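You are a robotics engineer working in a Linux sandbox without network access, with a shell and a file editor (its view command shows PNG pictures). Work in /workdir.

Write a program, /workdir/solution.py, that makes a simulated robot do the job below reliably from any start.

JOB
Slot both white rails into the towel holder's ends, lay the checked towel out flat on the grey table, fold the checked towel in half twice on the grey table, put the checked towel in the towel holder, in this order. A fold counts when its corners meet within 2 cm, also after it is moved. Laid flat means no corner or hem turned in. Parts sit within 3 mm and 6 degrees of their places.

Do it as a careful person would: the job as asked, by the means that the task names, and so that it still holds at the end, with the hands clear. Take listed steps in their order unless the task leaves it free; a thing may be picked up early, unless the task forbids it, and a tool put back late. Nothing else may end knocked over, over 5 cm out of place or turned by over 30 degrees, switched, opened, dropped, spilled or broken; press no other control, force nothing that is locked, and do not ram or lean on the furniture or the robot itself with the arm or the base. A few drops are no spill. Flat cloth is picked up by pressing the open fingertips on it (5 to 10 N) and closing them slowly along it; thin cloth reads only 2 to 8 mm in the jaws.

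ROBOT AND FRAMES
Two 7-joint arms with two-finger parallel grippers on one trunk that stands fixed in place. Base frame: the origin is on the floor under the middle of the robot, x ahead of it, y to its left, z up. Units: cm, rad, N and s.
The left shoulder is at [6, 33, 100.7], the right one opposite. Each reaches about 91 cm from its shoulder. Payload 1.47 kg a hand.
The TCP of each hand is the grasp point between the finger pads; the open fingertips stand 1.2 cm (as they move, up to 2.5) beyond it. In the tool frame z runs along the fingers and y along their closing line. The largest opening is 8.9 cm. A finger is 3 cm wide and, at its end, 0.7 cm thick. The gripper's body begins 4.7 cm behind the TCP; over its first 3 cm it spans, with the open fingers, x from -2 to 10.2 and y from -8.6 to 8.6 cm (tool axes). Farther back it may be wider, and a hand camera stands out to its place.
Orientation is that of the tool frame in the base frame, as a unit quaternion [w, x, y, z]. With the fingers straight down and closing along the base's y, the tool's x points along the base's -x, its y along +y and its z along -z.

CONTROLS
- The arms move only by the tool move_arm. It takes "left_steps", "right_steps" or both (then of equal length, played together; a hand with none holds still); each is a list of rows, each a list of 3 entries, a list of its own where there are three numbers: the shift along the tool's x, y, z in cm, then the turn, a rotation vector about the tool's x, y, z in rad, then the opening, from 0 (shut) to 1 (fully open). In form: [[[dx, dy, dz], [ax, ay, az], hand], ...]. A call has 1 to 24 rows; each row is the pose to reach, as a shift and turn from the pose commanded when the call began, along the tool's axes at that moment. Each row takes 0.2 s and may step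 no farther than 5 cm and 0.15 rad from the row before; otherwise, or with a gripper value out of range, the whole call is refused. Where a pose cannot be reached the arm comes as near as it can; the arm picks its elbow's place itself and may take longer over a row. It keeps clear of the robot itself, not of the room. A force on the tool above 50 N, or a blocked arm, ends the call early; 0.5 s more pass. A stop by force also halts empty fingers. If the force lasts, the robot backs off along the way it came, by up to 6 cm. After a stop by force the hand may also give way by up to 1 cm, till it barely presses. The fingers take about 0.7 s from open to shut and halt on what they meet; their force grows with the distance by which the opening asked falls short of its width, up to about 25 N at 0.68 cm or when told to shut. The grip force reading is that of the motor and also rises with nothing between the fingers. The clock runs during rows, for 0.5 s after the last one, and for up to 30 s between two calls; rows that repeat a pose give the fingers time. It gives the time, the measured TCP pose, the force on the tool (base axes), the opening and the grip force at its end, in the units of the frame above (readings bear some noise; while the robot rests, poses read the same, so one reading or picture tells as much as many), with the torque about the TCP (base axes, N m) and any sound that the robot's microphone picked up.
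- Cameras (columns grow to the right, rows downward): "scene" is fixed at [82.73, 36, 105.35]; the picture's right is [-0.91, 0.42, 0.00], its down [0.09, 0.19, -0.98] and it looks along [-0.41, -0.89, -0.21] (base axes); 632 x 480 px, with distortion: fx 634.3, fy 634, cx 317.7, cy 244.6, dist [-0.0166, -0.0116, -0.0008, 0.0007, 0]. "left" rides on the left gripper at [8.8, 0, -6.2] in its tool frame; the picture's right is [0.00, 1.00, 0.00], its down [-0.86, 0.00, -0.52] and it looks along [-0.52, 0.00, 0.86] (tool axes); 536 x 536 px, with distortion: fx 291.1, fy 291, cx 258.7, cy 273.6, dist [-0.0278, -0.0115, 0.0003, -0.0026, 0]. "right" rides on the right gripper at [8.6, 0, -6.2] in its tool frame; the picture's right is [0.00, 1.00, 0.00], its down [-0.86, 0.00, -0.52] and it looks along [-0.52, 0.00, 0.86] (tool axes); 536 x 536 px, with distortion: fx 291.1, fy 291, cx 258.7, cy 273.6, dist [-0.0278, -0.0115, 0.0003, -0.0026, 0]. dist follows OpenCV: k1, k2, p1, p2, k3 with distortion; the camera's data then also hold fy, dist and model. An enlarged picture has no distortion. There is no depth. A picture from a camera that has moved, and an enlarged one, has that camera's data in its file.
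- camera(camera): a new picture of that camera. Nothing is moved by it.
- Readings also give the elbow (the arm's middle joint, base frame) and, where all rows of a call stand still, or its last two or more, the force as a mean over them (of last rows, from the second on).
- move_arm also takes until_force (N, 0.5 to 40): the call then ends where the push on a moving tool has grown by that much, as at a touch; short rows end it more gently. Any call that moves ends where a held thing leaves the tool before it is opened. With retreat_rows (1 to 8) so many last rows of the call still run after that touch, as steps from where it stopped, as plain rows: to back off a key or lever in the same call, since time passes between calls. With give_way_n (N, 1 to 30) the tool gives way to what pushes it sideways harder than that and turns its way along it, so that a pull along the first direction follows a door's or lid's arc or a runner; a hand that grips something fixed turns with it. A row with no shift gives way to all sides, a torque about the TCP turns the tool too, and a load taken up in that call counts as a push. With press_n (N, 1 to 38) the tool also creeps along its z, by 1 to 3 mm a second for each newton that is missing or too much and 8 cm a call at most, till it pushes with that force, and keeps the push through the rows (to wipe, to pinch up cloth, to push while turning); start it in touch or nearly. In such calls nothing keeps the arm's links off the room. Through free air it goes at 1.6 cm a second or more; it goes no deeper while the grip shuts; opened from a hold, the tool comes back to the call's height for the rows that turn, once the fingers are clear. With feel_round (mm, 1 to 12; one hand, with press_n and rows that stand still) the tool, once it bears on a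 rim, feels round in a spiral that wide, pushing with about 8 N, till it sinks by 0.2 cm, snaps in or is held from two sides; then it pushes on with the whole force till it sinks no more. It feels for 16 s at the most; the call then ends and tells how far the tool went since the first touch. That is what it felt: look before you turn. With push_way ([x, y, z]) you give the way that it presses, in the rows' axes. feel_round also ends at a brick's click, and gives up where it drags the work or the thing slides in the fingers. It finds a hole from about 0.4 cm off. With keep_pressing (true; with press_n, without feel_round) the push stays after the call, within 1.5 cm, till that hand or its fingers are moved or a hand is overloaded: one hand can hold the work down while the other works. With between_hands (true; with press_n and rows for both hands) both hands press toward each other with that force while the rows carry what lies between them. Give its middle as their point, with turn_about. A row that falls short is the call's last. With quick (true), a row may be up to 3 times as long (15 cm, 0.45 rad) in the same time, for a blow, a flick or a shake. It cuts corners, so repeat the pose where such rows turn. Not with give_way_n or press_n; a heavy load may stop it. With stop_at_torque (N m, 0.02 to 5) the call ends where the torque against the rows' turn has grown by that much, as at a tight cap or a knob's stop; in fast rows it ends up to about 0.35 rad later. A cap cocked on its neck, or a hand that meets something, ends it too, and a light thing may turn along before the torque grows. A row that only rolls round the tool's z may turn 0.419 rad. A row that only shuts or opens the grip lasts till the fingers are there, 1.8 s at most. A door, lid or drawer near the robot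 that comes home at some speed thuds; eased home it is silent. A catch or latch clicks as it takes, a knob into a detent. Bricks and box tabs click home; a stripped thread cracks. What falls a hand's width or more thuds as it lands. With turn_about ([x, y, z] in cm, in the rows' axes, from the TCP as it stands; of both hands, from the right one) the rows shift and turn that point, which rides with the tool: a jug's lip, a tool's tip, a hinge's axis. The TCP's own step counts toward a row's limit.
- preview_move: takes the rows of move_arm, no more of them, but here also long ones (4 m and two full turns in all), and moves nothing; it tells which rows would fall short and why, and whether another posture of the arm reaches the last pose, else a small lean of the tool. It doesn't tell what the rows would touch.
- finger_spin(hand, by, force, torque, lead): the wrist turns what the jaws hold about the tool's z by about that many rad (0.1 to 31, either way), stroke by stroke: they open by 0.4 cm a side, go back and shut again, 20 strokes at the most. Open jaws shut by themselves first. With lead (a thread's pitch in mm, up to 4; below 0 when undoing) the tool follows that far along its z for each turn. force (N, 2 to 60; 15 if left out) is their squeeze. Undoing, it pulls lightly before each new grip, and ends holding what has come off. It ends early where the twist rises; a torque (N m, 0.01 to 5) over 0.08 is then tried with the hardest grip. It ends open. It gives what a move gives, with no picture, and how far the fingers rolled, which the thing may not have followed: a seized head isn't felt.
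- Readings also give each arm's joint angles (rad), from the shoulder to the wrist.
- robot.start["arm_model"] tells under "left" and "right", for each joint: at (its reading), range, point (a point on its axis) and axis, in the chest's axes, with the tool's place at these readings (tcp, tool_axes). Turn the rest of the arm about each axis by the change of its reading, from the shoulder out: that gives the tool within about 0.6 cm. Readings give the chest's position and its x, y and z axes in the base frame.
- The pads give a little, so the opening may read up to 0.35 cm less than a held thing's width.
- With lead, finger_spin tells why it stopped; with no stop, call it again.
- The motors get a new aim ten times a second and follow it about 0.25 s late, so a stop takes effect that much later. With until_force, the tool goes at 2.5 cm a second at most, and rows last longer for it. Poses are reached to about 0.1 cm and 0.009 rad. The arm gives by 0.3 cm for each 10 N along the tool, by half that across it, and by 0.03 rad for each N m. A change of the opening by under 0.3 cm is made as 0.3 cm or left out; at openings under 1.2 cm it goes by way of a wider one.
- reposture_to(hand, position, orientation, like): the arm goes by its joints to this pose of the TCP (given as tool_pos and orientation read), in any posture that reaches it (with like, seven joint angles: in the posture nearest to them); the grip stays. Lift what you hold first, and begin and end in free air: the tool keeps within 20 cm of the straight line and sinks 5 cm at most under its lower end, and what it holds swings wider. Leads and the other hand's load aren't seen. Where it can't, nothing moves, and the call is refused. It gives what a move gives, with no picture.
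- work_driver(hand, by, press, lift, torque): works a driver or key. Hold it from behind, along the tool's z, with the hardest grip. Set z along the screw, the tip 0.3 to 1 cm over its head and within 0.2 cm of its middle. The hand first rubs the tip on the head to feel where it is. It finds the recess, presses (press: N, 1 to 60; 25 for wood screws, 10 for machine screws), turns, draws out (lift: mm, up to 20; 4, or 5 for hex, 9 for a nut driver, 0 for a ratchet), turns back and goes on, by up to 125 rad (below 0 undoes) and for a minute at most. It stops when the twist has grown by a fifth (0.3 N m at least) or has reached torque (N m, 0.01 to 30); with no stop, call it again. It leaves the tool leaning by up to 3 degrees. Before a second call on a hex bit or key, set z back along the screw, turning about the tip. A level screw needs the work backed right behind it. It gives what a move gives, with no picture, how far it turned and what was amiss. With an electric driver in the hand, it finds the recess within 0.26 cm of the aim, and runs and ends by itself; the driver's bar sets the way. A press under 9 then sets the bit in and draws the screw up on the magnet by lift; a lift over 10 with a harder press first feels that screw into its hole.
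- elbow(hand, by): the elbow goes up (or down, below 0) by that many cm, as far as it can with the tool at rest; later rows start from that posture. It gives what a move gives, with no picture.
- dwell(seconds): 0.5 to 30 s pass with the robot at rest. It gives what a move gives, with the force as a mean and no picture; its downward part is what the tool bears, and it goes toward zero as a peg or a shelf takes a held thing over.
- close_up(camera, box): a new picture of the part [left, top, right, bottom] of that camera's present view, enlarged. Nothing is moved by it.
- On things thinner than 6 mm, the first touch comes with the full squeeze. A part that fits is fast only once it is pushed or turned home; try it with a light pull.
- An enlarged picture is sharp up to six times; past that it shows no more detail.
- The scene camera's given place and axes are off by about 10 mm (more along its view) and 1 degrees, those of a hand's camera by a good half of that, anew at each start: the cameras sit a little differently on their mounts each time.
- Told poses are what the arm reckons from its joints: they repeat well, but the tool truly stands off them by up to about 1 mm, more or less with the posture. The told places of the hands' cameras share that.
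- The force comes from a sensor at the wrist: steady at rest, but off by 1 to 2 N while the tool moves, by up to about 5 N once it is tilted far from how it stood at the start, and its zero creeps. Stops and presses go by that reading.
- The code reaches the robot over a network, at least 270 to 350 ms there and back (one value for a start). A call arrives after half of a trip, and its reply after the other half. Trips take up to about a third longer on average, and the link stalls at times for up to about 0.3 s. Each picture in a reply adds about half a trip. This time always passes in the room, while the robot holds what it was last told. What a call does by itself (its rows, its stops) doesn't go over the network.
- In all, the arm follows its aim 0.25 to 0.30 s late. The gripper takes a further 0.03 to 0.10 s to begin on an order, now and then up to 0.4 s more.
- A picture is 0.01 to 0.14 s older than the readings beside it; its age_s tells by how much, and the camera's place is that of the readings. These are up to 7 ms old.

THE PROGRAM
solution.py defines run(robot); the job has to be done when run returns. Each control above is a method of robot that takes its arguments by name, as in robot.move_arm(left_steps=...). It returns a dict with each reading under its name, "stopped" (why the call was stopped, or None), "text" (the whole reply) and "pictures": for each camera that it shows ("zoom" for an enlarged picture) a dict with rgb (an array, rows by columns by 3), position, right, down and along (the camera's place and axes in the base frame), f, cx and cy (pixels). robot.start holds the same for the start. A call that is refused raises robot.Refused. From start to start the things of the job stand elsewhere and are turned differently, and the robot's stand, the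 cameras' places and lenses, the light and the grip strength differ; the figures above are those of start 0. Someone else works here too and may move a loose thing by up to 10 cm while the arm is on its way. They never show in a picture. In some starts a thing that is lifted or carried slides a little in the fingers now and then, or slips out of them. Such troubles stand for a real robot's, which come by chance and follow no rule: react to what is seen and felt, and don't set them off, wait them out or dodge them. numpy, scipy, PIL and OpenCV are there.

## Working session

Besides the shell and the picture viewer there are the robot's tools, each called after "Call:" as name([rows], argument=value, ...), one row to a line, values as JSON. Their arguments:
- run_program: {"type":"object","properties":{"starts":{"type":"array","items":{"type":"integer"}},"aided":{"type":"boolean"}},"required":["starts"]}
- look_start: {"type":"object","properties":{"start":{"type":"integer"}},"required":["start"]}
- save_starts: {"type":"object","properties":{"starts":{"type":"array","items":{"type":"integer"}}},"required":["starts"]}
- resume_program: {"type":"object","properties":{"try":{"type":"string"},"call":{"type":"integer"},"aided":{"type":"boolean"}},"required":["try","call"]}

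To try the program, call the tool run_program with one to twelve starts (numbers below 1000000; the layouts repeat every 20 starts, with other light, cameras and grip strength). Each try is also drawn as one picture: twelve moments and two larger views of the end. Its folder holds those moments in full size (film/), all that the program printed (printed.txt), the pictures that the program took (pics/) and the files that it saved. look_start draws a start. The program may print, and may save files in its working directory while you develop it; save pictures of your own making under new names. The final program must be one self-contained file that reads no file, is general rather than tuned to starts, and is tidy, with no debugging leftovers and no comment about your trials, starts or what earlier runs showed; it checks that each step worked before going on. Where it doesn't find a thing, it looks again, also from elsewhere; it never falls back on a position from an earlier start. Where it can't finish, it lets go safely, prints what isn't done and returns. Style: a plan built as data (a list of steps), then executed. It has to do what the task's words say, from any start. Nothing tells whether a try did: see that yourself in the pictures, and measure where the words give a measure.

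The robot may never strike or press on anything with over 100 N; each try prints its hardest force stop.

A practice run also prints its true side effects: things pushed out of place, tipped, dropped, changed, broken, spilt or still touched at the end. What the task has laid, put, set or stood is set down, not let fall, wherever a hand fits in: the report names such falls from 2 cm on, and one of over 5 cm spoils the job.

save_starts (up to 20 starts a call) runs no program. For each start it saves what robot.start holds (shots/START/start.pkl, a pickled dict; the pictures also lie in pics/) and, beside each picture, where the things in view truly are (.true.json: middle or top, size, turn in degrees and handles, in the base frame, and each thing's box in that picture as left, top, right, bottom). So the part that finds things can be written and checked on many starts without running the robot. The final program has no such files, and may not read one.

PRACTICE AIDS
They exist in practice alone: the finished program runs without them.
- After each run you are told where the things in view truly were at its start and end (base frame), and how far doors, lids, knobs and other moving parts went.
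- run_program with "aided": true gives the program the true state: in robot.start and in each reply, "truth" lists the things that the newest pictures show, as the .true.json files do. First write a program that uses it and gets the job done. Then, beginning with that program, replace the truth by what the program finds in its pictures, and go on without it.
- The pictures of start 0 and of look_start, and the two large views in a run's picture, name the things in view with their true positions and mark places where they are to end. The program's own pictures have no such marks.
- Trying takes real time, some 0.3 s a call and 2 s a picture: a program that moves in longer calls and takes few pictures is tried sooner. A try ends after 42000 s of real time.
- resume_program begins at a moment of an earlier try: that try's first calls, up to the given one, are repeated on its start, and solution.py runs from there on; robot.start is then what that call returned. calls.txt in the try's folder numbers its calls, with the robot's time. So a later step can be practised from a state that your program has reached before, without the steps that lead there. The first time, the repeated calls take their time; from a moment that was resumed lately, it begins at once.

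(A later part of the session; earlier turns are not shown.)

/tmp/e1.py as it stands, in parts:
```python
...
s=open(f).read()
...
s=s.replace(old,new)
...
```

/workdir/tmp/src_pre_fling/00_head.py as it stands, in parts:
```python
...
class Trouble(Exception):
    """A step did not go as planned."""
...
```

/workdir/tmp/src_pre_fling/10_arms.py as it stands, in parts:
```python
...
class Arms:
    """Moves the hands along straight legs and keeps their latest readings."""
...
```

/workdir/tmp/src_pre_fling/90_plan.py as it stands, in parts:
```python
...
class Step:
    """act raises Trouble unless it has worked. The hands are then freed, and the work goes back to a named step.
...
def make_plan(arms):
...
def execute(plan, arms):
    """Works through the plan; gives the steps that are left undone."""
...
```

```bash
cd /workdir; sed -n '380,700p' src/60_towel.py; cat src/90_plan.py
```

```text
        self.arms.go(at(end - 1.6, 0.6, 0.6), at(end, 0.5, 0.45), at(end, 0.4), step=0.8)
        self.unpinch(HANDS, PINCH_GAP + 0.5)
        self.where = self.lane.at(end - 19)

    def inset(self, cloth, hem, hand):
        """How far from the towel's side a hand pinches the hem: farther in if that corner is turned in or lies by something."""
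        corner = hem.moved(0, SIDE[hand] * TOWEL_WIDTH / 2)
        for inset in PINCH_INSET + np.array([0, 2.7, 4.7])[int(cloth.gap_to(corner.centre) > 1.2):]:
            if self.table.room(corner.moved(-PINCH_DEPTH, -SIDE[hand] * inset).border(4, 4, 1.5, 1.5), "low things").min() > 0.9:
                break
        return inset

    def take_far_hem(self):
        """Lifts the towel by its far hem; gives how far the middle between the hands lies to the left of the hem's.

        A hem beyond the upright hands' reach is drawn nearer first.
        """
        for _ in range(4):
            hem = self.cloth.hem_toward(heading(self.lane.angle))
            if hem is None:
                raise Trouble("the towel's far hem does not lie open")
            insets = {hand: self.inset(self.cloth, hem, hand) for hand in HANDS}
            aside = (insets["right"] - insets["left"]) / 2
            spot, half = hem.moved(-PINCH_DEPTH, aside), (TOWEL_WIDTH - sum(insets.values())) / 2
            self.half, self.turns = half - 0.2, dict(CAMERAS_INWARD)
            beyond = max(self.distances(spot, half)) - UPRIGHT_REACH
            log("relay", hem.centre, hem.angle, insets, beyond)
            if beyond > 0:
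                self.drag(hem.moved(-15), DRAG_HALF - 1.5, -1.1 * beyond - 3)
            else:
                self.arms.go(self.pair(spot.moved(-5), half + 2, 20, gap=PINCH_GAP))
                with contextlib.suppress(Missed):
                    self.pinch({hand: (spot.at(0, SIDE[hand] * half), spot.angle + self.turns[hand]) for hand in HANDS}, PINCH_GAP)
                    self.move(self.pair(spot.moved(-5), self.half, 12), step=3)
                    return aside
            self.observe()
        raise Trouble("the towel's far hem cannot be pinched")

    def relay(self):
        """Takes the towel by its far hem and lays it out."""
        aside = self.take_far_hem()
        self.hang()
        self.lay_away(aside)

    def turn_over(self):
        """Lays the towel down on its other face, so that what was tucked under comes to lie on top."""
        log("turn over")
        self.ears = [2 * self.lane.angle + PI - spot.angle for spot in self.blunt_corners()]
        self.take_far_hem()
        self.lay_back()

    def far_hem(self):
        """The middle of the laid towel's far hem, facing outward, and how far a part of that hem lags behind."""
        cloth = self.cloth
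        right, left = sorted(sorted(cloth.quadrangle()[0], key=lambda corner: self.lane.locate(corner)[0])[2:],
                             key=lambda corner: self.lane.locate(corner)[1])
        hem = Spot((left + right) / 2, angle_of(left - right) - PI / 2)
        right, *between, left = (cloth.outline[np.argsort(np.linalg.norm(cloth.outline - hem.at(0, aside), axis=1))[:20]].mean(0)
                                 for aside in np.linspace(-DRAG_HALF, DRAG_HALF, 9))
        hem = Spot((left + right) / 2, angle_of(left - right) - PI / 2)
        if math.cos(hem.angle - self.lane.angle) < 0.9:
            raise Missed("the towel lies askew")
        log("far hem", hem.centre, hem.angle, np.linalg.norm(left - right), [hem.locate(point)[0] for point in between])
        return hem, -min(hem.locate(point)[0] for point in between)

    def smooth(self):
        """Draws the towel straight, and to the middle of the lane, by the very edge of its far hem."""
        hem = self.far_hem()[0]
        slack = TOWEL_LENGTH - side_lengths(self.cloth.quadrangle()[0])[::2].min()
        short = TOWEL_LENGTH / 2 - self.lane.locate(hem.centre)[0]
        log("smooth", slack, short)
        self.drag(hem.moved(-0.8), DRAG_HALF, np.clip(max(short, slack + 2), 3, 16))

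    def uncurl(self):
        """If a part of the far hem stands up, draws the towel back, so that it falls over outward."""
        hem, lag = self.far_hem()
        if lag > 0.55:
            self.drag(hem.moved(-15), DRAG_HALF - 1.5, -4.5)
        else:
            self.smooth()

    def turn_out(self, spot, run):
        """Passes a fingertip outward closely over a corner, which lays over a tip that is turned in on top.

        If that tip still stands, the jaws take it and peel the corner back by it, which bends it the other way.
        A corner is left alone where the hand would have to lean far, or would come near something tall.
        """
        def cramp(hand, yaw):
            lean = np.linalg.norm(fingertips_at(hand, at_height(spot.centre, TABLE_Z), yaw).lean)
            room = self.table.room(Spot(spot.centre, yaw).border(10.5, 4, 7.5, 7.5), "tall things").min()
            return max(35 * lean - min(room + 1, 12), 0)

        def cost(hand, yaw):
            return (10 * cramp(hand, yaw) + excess(math.dist(spot.centre, SHOULDER[hand][:2]), 30, UPRIGHT_REACH - 5) +
                    abs(nearest_turn(yaw - easy_yaw(hand, spot.centre), 0, 2 * PI)))

        hand, yaw = min(itertools.product(HANDS, (spot.angle + PI / 2, spot.angle - PI / 2)), key=lambda way: cost(*way))
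        log("cramp", hand, spot.centre, cramp(hand, yaw))
        if cramp(hand, yaw):
            return

        def over(inward, height, gap=0.0):
            return {hand: fingertips_at(hand, at_height(spot.at(-inward), TABLE_Z + height), yaw, gap)}

        self.arms.park([HANDS[hand == "left"]])
        with contextlib.suppress(OutOfReach):
            self.arms.go(over(run, 15), over(run, 5))
            self.descend(over(run, 0.7))
            log("flick", hand, spot.centre, run, self.arms.fingertips(hand), self.arms.here(hand).lean)
            self.arms.go(over(0.6, 0.7), step=0.6, until_force=5)
            self.arms.go(over(0.6, 2.5), over(EAR, 2.5, 3.5), rest=2)
            self.descend(over(EAR, 0.35, 3.5))
            self.arms.go(*[over(EAR, 0.35, gap) for gap in (2.8, 2.1, 1.4, 0.0)], rest=2)
            log("ear", self.arms.fingertips(hand), self.arms.width(hand))
            if self.arms.width(hand) > 0.05:
                self.arms.go(*[over(*stage) for stage in PEEL], step=2, rest=1)
                log("peeled", self.arms.width(hand))
        self.release([hand])

    def blunt_corners(self):
        """Those corners of the laid towel that look blunt or are known to be bent, each facing outward."""
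        corners = self.cloth.quadrangle()[0]
        spots = [Spot(corner, angle_of(unit(corner - before) + unit(corner - after)))
                 for corner, before, after in zip(corners, np.roll(corners, 1, 0), np.roll(corners, -1, 0))]
        return [spot for spot in spots
                if BLUNT - 0.1 < self.cloth.gap_to(spot.centre) < 5 or any(math.cos(spot.angle - way) > 0.8 for way in self.ears)]

    def touch_up(self, otherwise):
        """Turns out the blunt corners; if there are none, it uses the other remedy."""
        spots, self.ears = self.blunt_corners(), []
        for spot in spots:
            self.turn_out(spot, 2.5 + 2 * self.cloth.gap_to(spot.centre))
        if not spots:
            otherwise()

    def is_flat(self, slack):
        corners, stray = self.observe().quadrangle()
        truth()
        log("flat?", side_lengths(corners), stray, [self.cloth.gap_to(corner) for corner in corners], corners.ravel())
        return stray < BLUNT and (abs(side_lengths(corners) - [TOWEL_LENGTH + 0.15, TOWEL_WIDTH] * 2) < [slack, 0.9] * 2).all()

    def lay_flat(self):
        """Lays the towel down and smooths it till it is seen to be flat. Old creases, which no smoothing takes out, may shorten it a little."""
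        draws = [self.uncurl, self.smooth]
        remedies = ([self.relay, *draws, *[partial(self.touch_up, draw) for draw in draws], self.turn_over] * 3)[:-1]
        self.ears, used = [], 0
        while not self.is_flat(np.clip(0.35 + used / 6, 0.65, 1.1)) or self.ears:
            if used == len(remedies):
                raise Trouble("the towel does not come to lie flat")
            with contextlib.suppress(Missed):
                remedies[used]()
            used += 1

    def string_out(self, hand):
        """Lays the towel that hangs from this hand along the lane, so that its lowest end lies open."""
        start = self.nearest(-27, 0, CLOSEST_LOW)
        end = max(ahead for ahead in range(-20, 21) if np.linalg.norm(self.lane.at(ahead) - SHOULDER[hand][:2]) < 82)
        self.swing_by_corner(hand)
        self.move(self.tips(hand, self.lane.at(start), CORNER_DROP + 4), step=2.5, rest=3)
        self.move(*[self.tips(hand, self.lane.at(ahead), height)
                    for ahead, height in ((start + 2, CORNER_DROP), (start + 18, CORNER_DROP - 7), (end, 2.5))], step=2.5)
        self.strung_out, self.hems = True, None

    def put_down(self):
        """Frees the hands. If one still holds the towel, it first strings it out in the lane."""
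        arms = self.arms
        keepers = [hand for hand in HANDS if hand in arms.holding and arms.width(hand) > EMPTY][:1]
        arms.holding = set(keepers)
        others = [hand for hand in HANDS if hand not in keepers]
        self.where, self.top_corner, self.turns = self.lane.centre, None, dict.fromkeys(HANDS, PI)
        with contextlib.suppress(OutOfReach):
            self.release(others)
        arms.park(others)
        for hand in keepers:
            with contextlib.suppress(Slipped, OutOfReach):
                self.string_out(hand)
            self.release([hand])
        arms.park(keepers)

    def keep_corner(self):
        """Frees the hands; but if the towel has only slipped from the right one, the left keeps its corner."""
        arms = self.arms
        if arms.holding == set(HANDS) and arms.width("right") < EMPTY < arms.width("left"):
            self.release(["right"])
            arms.park(["right"])
        else:
            self.put_down()


# ---------------------------------------------------------------- the plan

PATIENCE, FRESH_START, TRIES = 4500.0, 900.0, 24
FAILED_FITS = (ValueError, IndexError, cv2.error)


@dataclass
class Step:
    """act raises Trouble unless it has worked. The hands are then freed, and the work goes back to a named step.

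    Where back_to names several, they take turns from one failure to the next. A failure later than patience ends the work.
    """
    name: str
    act: Callable
    free_hands: Callable
    back_to: list
    patience: float = PATIENCE


def clear_away(arms):
    """Opens both hands and takes them away from the work."""
    arms.holding.clear()
    arms.go({hand: arms.shifted(hand, 0, FULL_GAP) for hand in HANDS})
    arms.park()


def make_plan(arms):
    eye = Eye(arms)
    work, spreader = HolderWork(arms, eye), Spreader(arms, eye)
    folder = Folder(arms, spreader)
    stower = Stower(arms, folder, work)
    clear, put_down = partial(clear_away, arms), spreader.put_down
    log(keep(arms, eye, work, spreader, folder, stower))
    aside, rails, survey = "take the hands aside", "find the rails", "find room on the table"
    hang, flat, stowed = "take the towel by a corner", "lay the towel flat", "see that it lies folded in the holder"
    half, quarter = "see that the first fold meets", "see that the second fold meets"
    return [
        Step(aside, arms.park, clear, [aside]),
        Step("calibrate the camera", work.calibrate, clear, [aside]),
        Step(rails, work.inspect, clear, [rails]),
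        Step("slot the first rail", partial(work.fill, 1), clear, [rails]),
        Step("slot the second rail", partial(work.fill, 2), clear, [rails]),
        Step(survey, lambda: spreader.survey(work.holder), clear, [survey]),
        Step(hang, spreader.take_corner, put_down, [hang]),
        Step("take the opposite corner", spreader.take_diagonal, put_down, [hang]),
        Step("take it by a hem", spreader.take_hem, spreader.keep_corner, [hang]),
        Step("lay it down by that hem", spreader.lay_back, spreader.keep_corner, [hang]),
        Step(flat, spreader.lay_flat, put_down, [hang]),
        Step("pinch its middle", folder.pinch_single, put_down, [flat]),
        Step("fold it in half", partial(folder.fold, FIRST_FOLD), put_down, [hang]),
        Step(half, partial(folder.check, HALF), clear, [half, hang]),
        Step("pinch its new middle", folder.pinch_double, clear, [hang]),
        Step("fold it in half again", partial(folder.fold, SECOND_FOLD), put_down, [hang]),
        Step("look at the holder again", stower.confirm_holder, clear, [rails]),
        Step(quarter, partial(folder.check, QUARTER), clear, [quarter, hang]),
        Step("slide the folded towel up to the holder", stower.line_up, clear, [quarter]),
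        Step("gather its closed edge", stower.scoop, clear, [quarter]),
        Step("draw it into the holder", stower.tow, put_down, [quarter]),
        Step(stowed, stower.check, clear, [stowed, hang], PATIENCE - FRESH_START),
        Step("take the hands clear", clear, clear, [stowed]),
    ]


def execute(plan, arms):
    """Works through the plan; gives the steps that are left undone."""
    names, failures, index = [step.name for step in plan], collections.Counter(), 0
    while index < len(plan):
        step = plan[index]
        try:
            log(begin(step))
            step.act()
            index += 1
        except (Trouble, *FAILED_FITS) as trouble:
            print(f"Could not {step.name}: {trouble}.")
            log("TROUBLE", repr(trouble))
            with contextlib.suppress(Trouble):
                step.free_hands()
            index = names.index(step.back_to[failures[step.name] % len(step.back_to)])
            failures[step.name] += 1
            if failures[step.name] == TRIES or arms.readings["t"] > step.patience:
                break
    return plan[index:]


def run(robot):
    arms = Arms(robot)
    undone = execute(make_plan(arms), arms)
    if undone:
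        with contextlib.suppress(Trouble):
            clear_away(arms)
        print("Not done: " + "; ".join(step.name for step in undone) + ".")
    else:
        print("The rails are slotted, and the folded towel is in the holder.")
```

```bash
cd /workdir; cat dev/h33.py | head -30; cat dev/log.py; cat src/70_folds.py; grep -h "^STEP" runs/114_start402/log.txt
```

```text
_begin = begin
def begin(step):
    t = _ARMS[0].readings['t']
    if t > 600 and ('a corner' in step.name or 'rail' in step.name): raise SystemError('time')
    if t > 650 and 'flat' in step.name or t > 850 and 'lies folded' not in step.name: raise SystemError('time')
    _begin(step)
_is_flat = Spreader.is_flat
def is_flat(self, slack):
    if self.arms.readings['t'] > 780: raise SystemError('time')
    return _is_flat(self, slack)
Spreader.is_flat = is_flat
def run(robot):
    arms = Arms(robot)
    plan = make_plan(arms)
    try:
        print([s.name for s in execute(plan, arms)])
    except SystemError as e: print(e)
_towing = Stower.towing
def towing(self, spot, *a, **k):
    return _towing(self, spot.moved(0, -2.0 if self.route.bend < 0.45 else 0.0), *a, **k)
Stower.towing = towing


import pickle
LOG = open('log.txt', 'w')
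np.set_printoptions(precision=2, suppress=True, linewidth=250, legacy='1.25')
def _r(a): return round(a, 2) if isinstance(a, float) else [_r(b) for b in a] if isinstance(a, (list, tuple)) else a
def log(*a):
    if a and a[0] is not None: print(*map(_r, a), file=LOG, flush=True)
_N = [0]
_KINDS = (View, Body, Spot, Table, Chart, Corner)
def _plain(o):
    if isinstance(o, (list, tuple)): return [_plain(b) for b in o]
    if isinstance(o, _KINDS): return dict({k: _plain(v) for k, v in o.__dict__.items()}, _class=type(o).__name__)
    return o
def _unplain(o):
    if isinstance(o, list): return [_unplain(b) for b in o]
    if isinstance(o, dict) and '_class' in o:
        x = object.__new__(globals()[o['_class']]); x.__dict__.update({k: _unplain(v) for k, v in o.items() if k != '_class'}); return x
    return o
def dump(name, o):
    _N[0] += 1; pickle.dump(_plain(o), open(f'dump_{_N[0]:02d}_{name}.pkl', 'wb'))
_ARMS = []
_STATE = ['mount', 'holder', 'held', 'filled', 'table', 'lane', 'where', 'hems', 'hem_near', 'strung_out', 'trail', 'landing', 'packet', 'crease', 'half', 'flap', 'turns', 'way', 'margins', 'shear', 'top_corner']
def keep(*things): _ARMS[:] = things
def begin(step):
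    t = _ARMS[0].readings['t']
    log('STEP', step.name, t)
    pickle.dump([{k: _plain(v) for k, v in x.__dict__.items() if k in _STATE} for x in _ARMS[1:]], open(f'state_{t:06.1f}.pkl', 'wb'))
def restore(state):
    for x, d in zip(_ARMS[1:], state): x.__dict__.update({k: _unplain(v) for k, v in d.items()})
def truth(cam='right'):
    r = _ARMS[0].call('camera', camera=cam) if cam == 'scene' else _ARMS[0].readings
    t = [t for t in r.get('truth', []) if t['name'] == 'checked towel']
    if t:
        C = np.array(t[0]['own_corners'])
        log('   TRUTH', (C - [*C.mean(0)[:2], 74]).round(1).tolist(), C.mean(0)[:2], t[0]['lies_open'], t[0]['top_z'], 'pairs', np.array([np.linalg.norm(C[i] - C[j]) for i, j in ((0, 3), (1, 2), (0, 1), (3, 2), (0, 2), (1, 3))]).round(1))
        return C
_SCENE = []
def peek(point, w=60, tag=''):
    arms = _ARMS[0]
    if not _SCENE: _SCENE.append(View(arms.call('camera', camera='scene')['pictures']['scene'], np.zeros(6)))
    u, v = _SCENE[0].project(np.asarray(point, float)[None])[0]
    u, v = np.clip(u, w, 631 - w), np.clip(v, w * .75, 479 - w * .75)
    r = arms.call('close_up', camera='scene', box=[int(u - w), int(v - w * .75), int(u + w), int(v + w * .75)])
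    log('peek', tag, r.get('t', arms.readings['t']))
def shot(hand, tag=''):
    _ARMS[0].call('close_up', camera=hand, box=[149, 197, 369, 417]); log('shot', tag, hand, _ARMS[0].readings['t'], _ARMS[0].fingertips(hand), _ARMS[0].width(hand))
Arms.force = lambda self, hand: np.array(self.readings[hand + "_wrist_force"], float)
# ---------------------------------------------------------------- folding the towel

CREASE_GAP, RIDGE_GAP, RIDGE_STANDS = 4.8, 5.1, 3.1
HEM_INSET, CLOSED_INSET = 1.8, 1.0
RIDGE_SHIFTS = {"left": (-0.3,), "right": (0.2, 0.55, -0.2)}
RIDGE_LIFT = 4.0
TWO_LAYERS = (0.325, 1.0)
RUN_UP, LOW_LEAN, RETREAT = 14.0, 0.75, 2.8


@dataclass
class Fold:
    """How a fold is made: the hands pinch the crease at both ends, lift it and lay it down toward the robot.

    turn is the hands' yaw against the way ahead, and landing tells what the place needs where the towel is laid.
    lean is how far the hands lie back as the towel first touches: the less it bends there, the less its layers shift.
    """
    double: bool
    turn: float
    lean: float
    landing: Needs


FIRST_FOLD = Fold(False, PI / 2, 0.6, Needs(
    (0.5, 1.1),
    (("anything", 3.5, (12, 15, 17, 17)), ("low things", 2, (18, 0, 18, 17)), ("tall things", 2, (22, 20, 25, 17))),
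    ((SHOULDER["left"], (10, 0), 40, 67), (SHOULDER["right"], (-10, 0), 34, 67), (SHOULDER["right"], (-19, 15), 28, 99),
     (SHOULDER["right"], (-11, -15), 34, 99),
     (np.zeros(2), (-19, 15), 28, 99), (SHOULDER["left"], (23, 15), 40, 78), (SHOULDER["right"], (23, -15), 40, 78))))
SECOND_FOLD = Fold(True, 3 * PI / 2, 1.4, Needs(
    (-0.35, 0.1),
    (("anything", 5, (9, 15, 14, 12)), ("low things", 2, (20, 0, 13, 13)), ("tall things", 2, (22, 9, 13, 21))),
    ((SHOULDER["left"], (20, 10), 40, 77), (SHOULDER["right"], (20, -10), 40, 77), (SHOULDER["left"], (-8, 10), 50, 99),
     (SHOULDER["right"], (-8, -10), 45, 99), (np.zeros(2), (-8, 0), 46, 99))))

Outline = collections.namedtuple("Outline", "ground distance length width turn stray")
HALF = Outline(TABLE_Z + 0.4, 36, TOWEL_WIDTH, TOWEL_LENGTH / 2, PI / 2, 0.9)
QUARTER = Outline(TABLE_Z + 0.8, 30, TOWEL_LENGTH / 2, TOWEL_WIDTH / 2, 0.0, 2.0)
STOWED = QUARTER._replace(ground=FLOOR_Z + 0.8)
CORNER_PLAY, STRAY_WHITE = 2.0, 6.0


class Folder(TowelHands):
    """Folds the flat towel. packet is where it lies after a fold, facing its hems.

    The flat towel's far right corner stays on top through both folds; margins tells how far the stripes run from it.
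    """

    def __init__(self, arms, spreader):
        super().__init__(arms)
        self.spreader = spreader
        self.packet = self.crease = self.half = self.flap = self.margins = None

    def find_crease(self, fold):
        """Finds the line that halves the towel's long sides; gives where the hands are to pinch it, along those sides."""
        corners = self.spreader.cloth.quadrangle()[0]
        ends, sides = (corners[[0, 2]] + corners[[1, 3]]) / 2, corners[[0, 3]] - corners[[1, 2]]
        left, right = HEM_INSET, CLOSED_INSET if fold.double else HEM_INSET
        ahead = self.packet.angle - PI / 2 if fold.double else self.spreader.lane.angle
        self.crease = Spot(ends.mean(0), nearest_turn(angle_of(ends[1] - ends[0]) - PI / 2, ahead)).moved(0, (right - left) / 2)
        self.half = (np.linalg.norm(ends[1] - ends[0]) - left - right) / 2
        self.flap = np.linalg.norm(sides, axis=1).mean() / 2
        self.turns = dict.fromkeys(HANDS, fold.turn + nearest_turn(angle_of(sides.sum(0)) - self.crease.angle, 0))
        log("crease", self.crease.centre, math.degrees(self.crease.angle), "skew", 1000 * (self.turns["left"] - fold.turn))
        self.arms.go(self.pair(self.crease, self.half + 4, 21, gap=CREASE_GAP))
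        return {hand: (self.crease.at(0, SIDE[hand] * self.half), self.crease.angle + self.turns[hand]) for hand in HANDS}

    def pinch_single(self):
        places = self.find_crease(FIRST_FOLD)
        self.margins = self.spreader.cloth.stripes(self.crease.angle).offsets
        log("margins", self.margins)
        self.pinch(places, CREASE_GAP)

    def pinch_ridge(self, hand, point, yaw):
        """Pinches a ridge in both layers. If the lower one does not come along, or too much does, the right hand tries a little beside.

        The fingers press only till the ridge stands, since they would pin the lower layer down.
        """
        shifts = list(RIDGE_SHIFTS[hand])
        while shifts:
            places = {hand: (point + shifts.pop(0) * heading(self.crease.angle), yaw)}
            self.touch_down(places, RIDGE_GAP)
            self.work_jaws(places, [RIDGE_GAP, *np.linspace(RIDGE_GAP, RIDGE_STANDS, 5)], press_n=PRESS)
            self.arms.settle()
            self.work_jaws(places, [RIDGE_STANDS] * 3 + [2.2, 0.0], rise=0.8)
            log("pinch", [(hand, self.arms.fingertips(hand), self.arms.width(hand), self.arms.force(hand)[2])])
            if not excess(self.arms.width(hand), *TWO_LAYERS):
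                self.arms.holding.add(hand)
                return
            if self.arms.width(hand) > TWO_LAYERS[1]:
                shifts.reverse()
            self.flatten_ridge(places)
        raise Missed("the jaws do not catch the lower layer")

    def flatten_ridge(self, places):
        self.arms.go(self.over(places, TABLE_Z + 0.4, 0.0), step=1.4)
        self.unpinch(places, CREASE_GAP, HOVER_Z)

    def pinch_double(self):
        """Raises a ridge from the edge where the layers are joined, and then pinches it at the hems."""
        places = self.find_crease(SECOND_FOLD)
        self.pinch_ridge("right", *places["right"])
        span = 2 * self.half - 3
        lifted = self.crease.at(0, span - math.sqrt(span**2 - RIDGE_LIFT**2) - self.half)
        self.move(self.over({"right": (lifted, places["right"][1])}, TABLE_Z + 0.3 + RIDGE_LIFT, 0.0), step=1.4)
        try:
            self.pinch_ridge("left", *places["left"])
        except Missed:
            self.flatten_ridge({"right": places["right"]})
            raise

    def fold_path(self, fold, landing, lean):
        """The legs that carry the hanging towel to a landing, poise it, lay it down in one quick stroke, and leave it.

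        The first fold's stroke swings the hems out, so that they trail as they touch and no corner turns under. Each stroke
        ends with a jerk, which takes up the slack that friction would leave in the outer layers. A stage is a way ahead
        of where the crease is to lie, a height and a lean.
        """
        crease, drop, low = self.crease, self.flap - 1.2, min(lean, LOW_LEAN)
        end = landing.moved(-drop / 2)
        start = end.moved(drop + RUN_UP)

        def legs(stages, gap=0.0):
            return [self.pair(end.moved(ahead), self.half, height, leant, gap) for ahead, height, leant in stages]

        def hanging(*stages):
            return [(drop + RUN_UP - back, drop + over, lean) for back, over in stages]

        carry = [self.pair(Spot(crease.centre + share * (start.centre - crease.centre), crease.angle + share * (start.angle - crease.angle)),
                           self.half, drop + 4) for share in np.linspace(0, 1, 5)]
        if fold.double:
            ready, stroke = hanging((0, 4), (1, 1.2)), hanging((12, -5)) + [(9.5, 4, (lean + low) / 2)]
        else:
            ready, stroke = hanging((0, 3.5)), hanging((5, 3), (10, 3), (5, 3), (0, 3), (9, -2), (16, -9)) + [(13.5, 6.5, lean), (9, 3.5, lean)]
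        jerk = [(ahead, height, low) for ahead, height in ((7.5, 1.5), (7.5, 1.5), (10, 2.3), (13, 3), (13, 3), (3.5, 2), (1.5, 1.2), (0.5, 1), (0, 0.8))]
        leave = [(-RETREAT * math.sin(low), 0.35 + RETREAT * math.cos(low), low), (4, 19, low)]
        return carry, legs(ready), legs(stroke + jerk), legs(leave, 1.5)

    def choose_landing(self, fold):
        """The best place for the folded towel that the arms can follow it to, and the lean that they manage there."""
        landings = list(self.spreader.table.spots(*fold.landing))
        for k, less in sorted(itertools.product(range(len(landings)), range(4)), key=lambda way: way[0] + 5 * way[1]):
            way = landings[k], fold.lean * (1 - 0.15 * less)
            if self.arms.can_go(*itertools.chain(*self.fold_path(fold, *way))):
                return way
        return landings[0], 0.3

    def poise(self, fold, landing, lean):
        """Lifts the towel and takes it to where its stroke begins; gives the lean there, which is less if the arms meet."""
        carry = self.fold_path(fold, landing, lean)[0]
        self.move(carry[0], step=2.5, rest=2)
        if fold.double and min(self.arms.width(hand) for hand in HANDS) < TWO_LAYERS[0]:
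            raise Slipped("the lower layer has left the jaws")
        for share in (1.0, 0.8, 0.55):
            ready = self.fold_path(fold, landing, share * lean)[1]
            with contextlib.suppress(OutOfReach):
                self.move(*carry[1:], ready[0], step=2, rest=3)
                self.move(ready[-1], step=2)
                return share * lean
            carry = []
        raise OutOfReach("the arms cannot hold the towel where it is to be laid")

    def fold(self, fold):
        """Lifts the pinched crease and lays the towel down."""
        landing, lean = self.choose_landing(fold)
        log("landing", landing.centre, math.degrees(landing.angle), lean)
        stroke, leave = self.fold_path(fold, landing, self.poise(fold, landing, lean))[2:]
        log("hover", [self.arms.readings[hand + "_joint angles"] for hand in HANDS])
        self.arms.settle()
        self.arms.dash(stroke)
        log("laid", [self.arms.readings[hand + "_joint angles"] for hand in HANDS])
        self.arms.settle()
        self.spreader.where, self.packet = landing.centre, Spot(landing.centre, landing.angle + fold.double * PI / 2)
        self.arms.holding.clear()
        self.arms.go({hand: self.arms.shifted(hand, 0, 1.5) for hand in HANDS})
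        with contextlib.suppress(Trouble):
            self.arms.go(leave[0], step=1)
            self.arms.go(leave[1])
        log("left", [self.arms.readings[hand + "_joint angles"] for hand in HANDS])
        with contextlib.suppress(Trouble):
            self.arms.park()

    def locate(self, outline):
        """Finds where the folded towel lies now."""
        corners = self.spreader.observe(outline.distance, outline.ground).quadrangle()[0]
        angle = angle_of((corners[[0, 3]] - corners[[1, 2]]).sum(0)) + outline.turn
        self.packet = Spot(corners.mean(0), nearest_turn(angle, self.packet.angle))
        self.spreader.hems = left_of(heading(angle))
        dump("packet", self.packet)

    def top_corner(self, stripes):
        """The top layer's corner, as its stripes place it."""
        inward = [nearest_turn(shift, 1.0, CHECK_SIZE) for shift in stripes.offsets - self.margins]
        return Corner(stripes.corner + np.linalg.solve(stripes.ways, inward), np.array([-left_of(stripes.ways[0]), left_of(stripes.ways[1])]), 0.0)

    def corner_spread(self, top):
        """About how far apart the four corners of the twice folded towel lie.

        Other layers show where they stand proud of the top one. The bottom layer is as much too narrow as the top one is too wide.
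        """
        cloth = self.spreader.cloth
        across, along = ((cloth.outline - top.tip) @ np.linalg.inv(top.edges)).T
        around = np.hypot(across, along) < 4 + cloth.gap_to(top.tip)
        opposite = (across > 10) & (abs(along - 3.75) < 2.25)
        if not opposite.any():
            return math.inf
        beside, beyond = abs(across[around].min()), abs(along[around].min())
        lag = max(2 * np.median(across[opposite]) + 0.5 - TOWEL_WIDTH, 0)
        log("proud", beyond, beside, "lag", lag)
        return max(1.2 * beside, 1.2 * beyond, 0.52 + 0.68 * (beside + beyond) + lag)

    def check(self, outline):
        """Sees from the folded towel's outline and stripes that its corners meet."""
        self.locate(outline)
        cloth = self.spreader.cloth
        (corners, stray), stripes = cloth.quadrangle(), cloth.stripes(self.packet.angle)
        length, width = cloth.chart.box_round(cloth.mask & cloth.yellow)[2:]
        self.spreader.top_corner = top = self.top_corner(stripes)
        spread = math.dist(top.tip, stripes.corner) if outline is HALF else self.corner_spread(top)
        log("spread", spread, "stray white", stripes.stray, top.tip)
        log("folded", side_lengths(corners), stray, (length, width), corners.ravel())
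        truth()
        if max(spread, length - outline.length, width - outline.width) > CORNER_PLAY or stray > outline.stray or stripes.stray > STRAY_WHITE:
            raise Trouble("the towel's corners do not meet")
        if outline is not STOWED and self.spreader.table.room(corners, "low things").min() < 0:
            raise Trouble("the folded towel does not lie on the bare table")


STEP take the hands aside 0.0
STEP calibrate the camera 6.6
STEP find the rails 29.9
STEP slot the first rail 35.5
STEP slot the second rail 78.3
STEP find room on the table 120.7
STEP take the towel by a corner 129.2
STEP take the opposite corner 159.4
STEP take it by a hem 205.9
STEP lay it down by that hem 296.8
STEP lay the towel flat 322.8
STEP pinch its middle 510.1
STEP fold it in half 523.6
STEP see that the first fold meets 555.8
STEP pinch its new middle 562.2
STEP fold it in half again 603.9
STEP look at the holder again 636.7
STEP see that the second fold meets 639.9
STEP slide the folded towel up to the holder 645.7
STEP gather its closed edge 665.6
STEP draw it into the holder 683.7
STEP see that it lies folded in the holder 702.1
STEP take the hands clear 705.2
```

```bash
cd /workdir; grep -n "def call" -A14 src/10_arms.py; cat > dev/h35.py <<'E'
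_call = Arms.call
def call(self, *a, **k):
    if self.readings['t'] > 670: raise SystemError('time')
    return _call(self, *a, **k)
Arms.call = call
def again(): raise Trouble('practice goes round again')
def run(robot):
    arms = Arms(robot)
    plan = [s for s in make_plan(arms) if 'rail' not in s.name and 'holder' not in s.name and 'gather' not in s.name and 'hands clear' not in s.name]
    plan.append(Step('again', again, lambda: None, ['take the towel by a corner']))
    try:
        print([s.name for s in execute(plan, arms)])
    except SystemError as e: print(e)
E
bash dev/build.sh dev/h35.py
```

```text
106:    def call(self, control, **arguments):
107-        try:
108-            reply = getattr(self.robot, control)(**arguments)
109-        except self.robot.Refused as refusal:
110-            raise Trouble(f"{control} was refused: {refusal}") from refusal
111-        if control != "preview_move":
112-            self.readings.update(reply)
113-        return reply
114-
115-    def settle(self, seconds=0.5):
116-        """Holds still while the cloth comes to rest."""
117-        self.call("dwell", seconds=seconds)
118-
119-    def pos(self, hand):
120-        return np.array(self.readings[hand + "_tool_pos"], float)
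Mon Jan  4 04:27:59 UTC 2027
```

Call:
run_program(starts=[440,441,442,443,445,446,447,451,452,455,456,458], aided=true)

```text
start 440: the program ran to its end; ended at 675 s after 224 calls; force stops 0; side effects: glass towel is still touched; picture: runs/117_start440/film.png
truly, at the start (base frame, cm): towel holder middle [51.0, -52.3, 76.5], turned -93.0 degrees; white rail middle [51.2, -48.7, 76.9], turned -3.0 degrees; white rail middle [50.8, -55.9, 76.9], turned -3.0 degrees; checked towel middle [56.0, -15.2, 76.3], its own corners [[46.2, -16.8, 74.1], [52.9, -24.6, 74.9], [69.2, -6.7, 74.1], [50.2, -18.6, 78.7]], 18% lying open; grey table top [68.5, -28.0, 74.0], turned 90.0 degrees; towel holder top [51.0, -52.3, 74.8], turned -93.0 degrees; laundry tub middle [60.1, 22.3, 78.2], turned -87.0 degrees
truly, at the end (base frame, cm): towel holder middle [51.0, -52.3, 76.5], turned -93.0 degrees; white rail middle [51.2, -48.7, 76.9], turned -3.0 degrees; white rail middle [50.8, -55.9, 76.9], turned -3.0 degrees; checked towel middle [47.0, -11.6, 74.3], its own corners [[39.3, 5.3, 74.4], [39.4, -28.0, 74.5], [64.8, -27.4, 74.1], [62.2, 5.9, 74.1]], 64% lying open; grey table top [68.5, -28.0, 74.0], turned 90.0 degrees; towel holder top [51.0, -52.3, 74.8], turned -93.0 degrees; laundry tub middle [60.1, 22.3, 78.2], turned -87.0 degrees; press basket middle [58.5, 4.5, 33.1], turned -90.0 degrees
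Could not again: practice goes round again.
time

start 441: the program ran to its end; ended at 672 s after 224 calls; force stops 0; side effects: glass towel is still touched; picture: runs/117_start441/film.png
truly, at the start (base frame, cm): towel holder middle [42.1, -55.4, 76.5], turned 78.0 degrees; white rail middle [41.4, -58.9, 76.9], turned 168.0 degrees; white rail middle [42.8, -51.9, 76.9], turned 168.0 degrees; checked towel middle [46.0, -20.1, 76.3], its own corners [[36.2, -21.8, 74.1], [42.9, -29.6, 74.9], [59.2, -11.7, 74.1], [40.2, -23.6, 78.7]], 18% lying open; grey table top [58.5, -33.0, 74.0], turned 90.0 degrees; towel holder top [42.1, -55.4, 74.8], turned 78.0 degrees; laundry tub middle [48.2, 17.5, 78.2], turned -79.0 degrees
truly, at the end (base frame, cm): towel holder middle [42.1, -55.4, 76.5], turned 78.0 degrees; white rail middle [41.4, -58.9, 76.9], turned 168.0 degrees; white rail middle [42.8, -51.9, 76.9], turned 168.0 degrees; checked towel middle [48.0, -17.3, 74.2], its own corners [[26.1, -0.6, 74.6], [26.5, -34.0, 74.1], [69.9, -34.2, 74.2], [69.6, -0.7, 74.1]], 93% lying open; grey table top [58.5, -33.0, 74.0], turned 90.0 degrees; laundry tub middle [48.2, 17.5, 78.2], turned -79.0 degrees
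Could not again: practice goes round again.
time

start 442: the program ran to its end; ended at 675 s after 210 calls; force stops 0; side effects: none; picture: runs/117_start442/film.png
truly, at the start (base frame, cm): towel holder middle [44.4, -49.7, 76.5], turned 161.0 degrees; white rail middle [47.8, -50.8, 76.9], turned -109.0 degrees; white rail middle [40.9, -48.6, 76.9], turned -109.0 degrees; checked towel middle [51.0, -15.1, 76.3], its own corners [[41.2, -16.8, 74.1], [47.9, -24.6, 74.9], [64.2, -6.7, 74.1], [45.2, -18.6, 78.7]], 18% lying open; grey table top [63.5, -28.0, 74.0], turned 90.0 degrees; towel holder top [44.4, -49.7, 74.8], turned 161.0 degrees
truly, at the end (base frame, cm): towel holder middle [44.4, -49.7, 76.5], turned 161.0 degrees; white rail middle [47.8, -50.8, 76.9], turned -109.0 degrees; white rail middle [40.9, -48.6, 76.9], turned -109.0 degrees; checked towel middle [47.4, -10.2, 74.2], its own corners [[25.1, 8.2, 74.1], [28.7, -21.2, 74.1], [67.4, -29.2, 74.3], [71.4, 3.8, 74.1]], 95% lying open; grey table top [63.5, -28.0, 74.0], turned 90.0 degrees; towel holder top [44.4, -49.7, 74.8], turned 161.0 degrees; laundry tub middle [73.4, 18.7, 78.2], turned -100.0 degrees; mould base middle [61.5, -28.0, 51.2], turned -90.0 degrees; mould clamp middle [51.5, 5.5, 53.4], turned -90.0 degrees; parts board middle [61.5, 5.5, 51.9], turned -90.0 degrees
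Could not pinch its new middle: the jaws do not catch the lower layer.
time

start 443: the program ran to its end; ended at 671 s after 203 calls; force stops 0; side effects: glass towel is still touched; picture: runs/117_start443/film.png
truly, at the start (base frame, cm): towel holder middle [49.5, -47.7, 76.5], turned 12.0 degrees; white rail middle [45.9, -48.4, 76.9], turned 102.0 degrees; white rail middle [53.0, -46.9, 76.9], turned 102.0 degrees; checked towel middle [46.0, -10.2, 76.3], its own corners [[36.2, -11.8, 74.1], [42.9, -19.6, 74.9], [59.2, -1.7, 74.1], [40.2, -13.6, 78.7]], 18% lying open; grey table top [58.5, -23.0, 74.0], turned 90.0 degrees; towel holder top [49.5, -47.7, 74.8], turned 12.0 degrees; laundry tub middle [49.3, 24.9, 78.2], turned -104.0 degrees
truly, at the end (base frame, cm): towel holder middle [49.5, -47.7, 76.5], turned 12.0 degrees; white rail middle [45.9, -48.4, 76.9], turned 102.0 degrees; white rail middle [53.0, -46.9, 76.9], turned 102.0 degrees; checked towel middle [16.3, -4.4, 100.1], its own corners [[17.0, 13.6, 78.3], [17.2, -19.7, 76.5], [16.0, -22.2, 117.5], [18.0, 10.8, 115.7]], 9% lying open; grey table top [58.5, -23.0, 74.0], turned 90.0 degrees; towel holder top [49.5, -47.7, 74.8], turned 12.0 degrees
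Could not pinch its new middle: the jaws do not catch the lower layer.
time

start 445: the program ran to its end; ended at 676 s after 214 calls; force stops 0; side effects: none; picture: runs/117_start445/film.png
truly, at the start (base frame, cm): towel holder middle [48.4, -42.4, 76.5], turned 83.0 degrees; white rail middle [48.0, -46.0, 76.9], turned 173.0 degrees; white rail middle [48.8, -38.9, 76.9], turned 173.0 degrees; checked towel middle [56.0, -10.1, 76.3], its own corners [[46.2, -11.8, 74.1], [52.9, -19.6, 74.9], [69.2, -1.7, 74.1], [50.2, -13.6, 78.7]], 18% lying open; grey table top [68.5, -23.0, 74.0], turned 90.0 degrees; towel holder top [48.4, -42.4, 74.8], turned 83.0 degrees; laundry tub middle [70.9, 23.9, 78.2], turned -114.0 degrees
truly, at the end (base frame, cm): towel holder middle [48.4, -42.4, 76.5], turned 83.0 degrees; white rail middle [48.0, -46.0, 76.9], turned 173.0 degrees; white rail middle [48.8, -38.9, 76.9], turned 173.0 degrees; checked towel middle [51.7, -5.9, 74.2], its own corners [[42.7, 12.2, 74.9], [71.6, -4.4, 74.2], [72.0, -4.5, 74.4], [42.9, 12.1, 75.5]], 51% lying open; grey table top [68.5, -23.0, 74.0], turned 90.0 degrees; laundry tub middle [70.9, 23.9, 78.2], turned -114.0 degrees
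Could not take it by a hem: the towel's corner cannot be pinched.
Could not take it by a hem: stopped in row 4 (right hand): the held thing left the tool; the commanded pose is now the measured one.
time

start 446: the program ran to its end; ended at 672 s after 219 calls; force stops 0; side effects: glass towel is still touched; picture: runs/117_start446/film.png
truly, at the start (base frame, cm): towel holder middle [47.6, -45.7, 76.5], turned 161.0 degrees; white rail middle [51.0, -46.9, 76.9], turned -109.0 degrees; white rail middle [44.2, -44.5, 76.9], turned -109.0 degrees; checked towel middle [46.0, -10.2, 76.3], its own corners [[36.2, -11.8, 74.1], [42.9, -19.6, 74.9], [59.2, -1.7, 74.1], [40.2, -13.6, 78.7]], 18% lying open; grey table top [58.5, -23.0, 74.0], turned 90.0 degrees; towel holder top [47.6, -45.7, 74.8], turned 161.0 degrees
truly, at the end (base frame, cm): towel holder middle [47.6, -45.7, 76.5], turned 161.0 degrees; white rail middle [51.0, -46.9, 76.9], turned -109.0 degrees; white rail middle [44.2, -44.5, 76.9], turned -109.0 degrees; checked towel middle [45.1, -5.6, 74.2], its own corners [[26.3, 13.9, 74.3], [21.7, -19.0, 74.5], [63.9, -25.2, 74.1], [68.4, 7.8, 74.1]], 91% lying open; grey table top [58.5, -23.0, 74.0], turned 90.0 degrees; towel holder top [47.6, -45.7, 74.8], turned 161.0 degrees; laundry tub middle [58.3, 28.5, 78.2], turned -65.0 degrees
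Could not again: practice goes round again.
time

start 447: the program ran to its end; ended at 672 s after 213 calls; force stops 0; side effects: none; picture: runs/117_start447/film.png
truly, at the start (base frame, cm): towel holder middle [59.2, -48.1, 76.5], turned -143.0 degrees; white rail middle [62.1, -45.9, 76.9], turned -53.0 degrees; white rail middle [56.3, -50.2, 76.9], turned -53.0 degrees; checked towel middle [61.0, -10.1, 76.3], its own corners [[51.2, -11.8, 74.1], [57.9, -19.6, 74.9], [74.2, -1.7, 74.1], [55.2, -13.6, 78.7]], 18% lying open; grey table top [73.5, -23.0, 74.0], turned 90.0 degrees; towel holder top [59.2, -48.1, 74.8], turned -143.0 degrees
truly, at the end (base frame, cm): towel holder middle [59.2, -48.1, 76.5], turned -143.0 degrees; white rail middle [62.1, -45.9, 76.9], turned -53.0 degrees; white rail middle [56.3, -50.2, 76.9], turned -53.0 degrees; checked towel middle [70.9, -9.5, 75.9], its own corners [[65.2, -0.5, 74.1], [59.5, -9.0, 74.1], [63.8, -10.0, 74.4], [77.9, -8.7, 74.9]], 19% lying open; grey table top [73.5, -23.0, 74.0], turned 90.0 degrees; towel holder top [59.2, -48.1, 74.8], turned -143.0 degrees; laundry tub middle [84.9, 24.2, 78.2], turned -78.0 degrees
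Could not pinch its new middle: the jaws do not catch the lower layer.
Could not take the opposite corner: the towel does not hang from a corner.
Could not take the opposite corner: the towel does not hang from a corner.
Could not take the opposite corner: the towel does not hang from a corner.
time

start 451: the program ran to its end; ended at 674 s after 213 calls; force stops 0; side effects: glass towel is still touched; picture: runs/117_start451/film.png
truly, at the start (base frame, cm): towel holder middle [55.1, -57.5, 76.5], turned 88.0 degrees; white rail middle [55.0, -61.1, 76.9], turned 178.0 degrees; white rail middle [55.2, -53.9, 76.9], turned 178.0 degrees; checked towel middle [56.0, -20.1, 76.3], its own corners [[46.2, -21.8, 74.1], [52.9, -29.6, 74.9], [69.2, -11.7, 74.1], [50.2, -23.6, 78.7]], 18% lying open; grey table top [68.5, -33.0, 74.0], turned 90.0 degrees; towel holder top [55.1, -57.5, 74.8], turned 88.0 degrees
truly, at the end (base frame, cm): towel holder middle [55.1, -57.5, 76.5], turned 88.0 degrees; white rail middle [55.0, -61.1, 76.9], turned 178.0 degrees; white rail middle [55.2, -53.9, 76.9], turned 178.0 degrees; checked towel middle [44.9, -20.1, 74.4], its own corners [[40.2, -4.4, 74.3], [39.8, -35.2, 74.4], [63.7, -35.2, 74.1], [60.6, -1.9, 74.4]], 64% lying open; grey table top [68.5, -33.0, 74.0], turned 90.0 degrees; laundry tub middle [80.6, 14.4, 78.2], turned -82.0 degrees
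Could not pinch its new middle: the jaws do not catch the lower layer.
time

start 452: the program ran to its end; ended at 671 s after 220 calls; force stops 0; side effects: glass towel is still touched; picture: runs/117_start452/film.png
truly, at the start (base frame, cm): towel holder middle [48.4, -33.4, 76.5], turned 101.0 degrees; white rail middle [49.1, -36.9, 76.9], turned -169.0 degrees; white rail middle [47.8, -29.9, 76.9], turned -169.0 degrees; checked towel middle [56.0, -0.2, 76.3], its own corners [[46.2, -1.8, 74.1], [52.9, -9.6, 74.9], [69.2, 8.3, 74.1], [50.2, -3.6, 78.7]], 18% lying open; grey table top [68.5, -13.0, 74.0], turned 90.0 degrees; towel holder top [48.4, -33.4, 74.8], turned 101.0 degrees
truly, at the end (base frame, cm): towel holder middle [48.4, -33.4, 76.5], turned 101.0 degrees; white rail middle [49.1, -36.9, 76.9], turned -169.0 degrees; white rail middle [47.8, -29.9, 76.9], turned -169.0 degrees; checked towel middle [62.0, 1.8, 105.9], its own corners [[59.5, -20.4, 107.5], [71.6, -9.6, 92.0], [59.9, 30.7, 109.6], [61.1, 9.4, 90.6]], 23% lying open; grey table top [68.5, -13.0, 74.0], turned 90.0 degrees; towel holder top [48.4, -33.4, 74.8], turned 101.0 degrees; laundry tub middle [67.7, 39.4, 78.2], turned -114.0 degrees
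Could not again: practice goes round again.
Could not take it by a hem: no corner lies next to the held one.
time

start 455: the program ran to its end; ended at 675 s after 214 calls; force stops 0; side effects: glass towel is still touched; picture: runs/117_start455/film.png
truly, at the start (base frame, cm): towel holder middle [56.2, -51.6, 76.5], turned -74.0 degrees; white rail middle [55.2, -48.2, 76.9], turned 16.0 degrees; white rail middle [57.2, -55.1, 76.9], turned 16.0 degrees; checked towel middle [51.0, -10.2, 76.3], its own corners [[41.2, -11.8, 74.1], [47.9, -19.6, 74.9], [64.2, -1.7, 74.1], [45.2, -13.6, 78.7]], 18% lying open; grey table top [63.5, -23.0, 74.0], turned 90.0 degrees; towel holder top [56.2, -51.6, 74.8], turned -74.0 degrees
truly, at the end (base frame, cm): towel holder middle [56.2, -51.6, 76.5], turned -74.0 degrees; white rail middle [55.2, -48.2, 76.9], turned 16.0 degrees; white rail middle [57.2, -55.1, 76.9], turned 16.0 degrees; checked towel middle [36.3, -19.1, 106.4], its own corners [[41.4, -9.3, 90.3], [33.5, -25.4, 80.0], [39.4, -18.0, 104.3], [39.7, -16.9, 129.0]], 14% lying open; grey table top [63.5, -23.0, 74.0], turned 90.0 degrees; towel holder top [56.2, -51.6, 74.8], turned -74.0 degrees
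Could not lay the towel flat: stopped in row 4 (left hand): the held thing left the tool; the commanded pose is now the measured one.
Could not lay the towel flat: the towel's far hem does not lie open.
time

start 456: the program ran to its end; ended at 671 s after 217 calls; force stops 0; side effects: none; picture: runs/117_start456/film.png
truly, at the start (base frame, cm): towel holder middle [44.7, -53.3, 76.5], turned 93.0 degrees; white rail middle [44.9, -56.9, 76.9], turned -177.0 degrees; white rail middle [44.5, -49.7, 76.9], turned -177.0 degrees; checked towel middle [46.0, -15.2, 76.3], its own corners [[36.2, -16.8, 74.1], [42.9, -24.6, 74.9], [59.2, -6.7, 74.1], [40.2, -18.6, 78.7]], 18% lying open; grey table top [58.5, -28.0, 74.0], turned 90.0 degrees; towel holder top [44.7, -53.3, 74.8], turned 93.0 degrees; laundry tub middle [63.4, 28.4, 78.2], turned -97.0 degrees
truly, at the end (base frame, cm): towel holder middle [44.7, -53.3, 76.5], turned 93.0 degrees; white rail middle [44.9, -56.9, 76.9], turned -177.0 degrees; white rail middle [44.5, -49.7, 76.9], turned -177.0 degrees; checked towel middle [47.1, -12.3, 74.1], its own corners [[22.5, 2.9, 74.6], [24.9, -30.5, 74.9], [70.8, -27.6, 74.1], [68.7, 5.6, 74.4]], 99% lying open; grey table top [58.5, -28.0, 74.0], turned 90.0 degrees; towel holder top [44.7, -53.3, 74.8], turned 93.0 degrees; laundry tub middle [63.4, 28.4, 78.2], turned -97.0 degrees
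Could not again: practice goes round again.
time

start 458: the program ran to its end; ended at 674 s after 220 calls; force stops 0; side effects: glass towel is still touched; picture: runs/117_start458/film.png
truly, at the start (base frame, cm): towel holder middle [50.9, -49.9, 76.5], turned 121.0 degrees; white rail middle [52.7, -53.0, 76.9], turned -149.0 degrees; white rail middle [49.0, -46.8, 76.9], turned -149.0 degrees; checked towel middle [51.0, -10.1, 76.3], its own corners [[41.2, -11.8, 74.1], [47.9, -19.6, 74.9], [64.2, -1.7, 74.1], [45.2, -13.6, 78.7]], 18% lying open; grey table top [63.5, -23.0, 74.0], turned 90.0 degrees; towel holder top [50.9, -49.9, 74.8], turned 121.0 degrees
truly, at the end (base frame, cm): towel holder middle [50.9, -49.9, 76.5], turned 121.0 degrees; white rail middle [52.7, -53.0, 76.9], turned -149.0 degrees; white rail middle [49.0, -46.8, 76.9], turned -149.0 degrees; checked towel middle [43.7, -10.3, 74.2], its own corners [[32.3, 6.2, 74.3], [32.7, -27.1, 75.2], [65.6, -26.1, 74.1], [63.8, 7.3, 74.1]], 75% lying open; grey table top [63.5, -23.0, 74.0], turned 90.0 degrees; towel holder top [50.9, -49.9, 74.8], turned 121.0 degrees; laundry tub middle [75.0, 25.5, 78.2], turned -101.0 degrees
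Could not again: practice goes round again.
time
```

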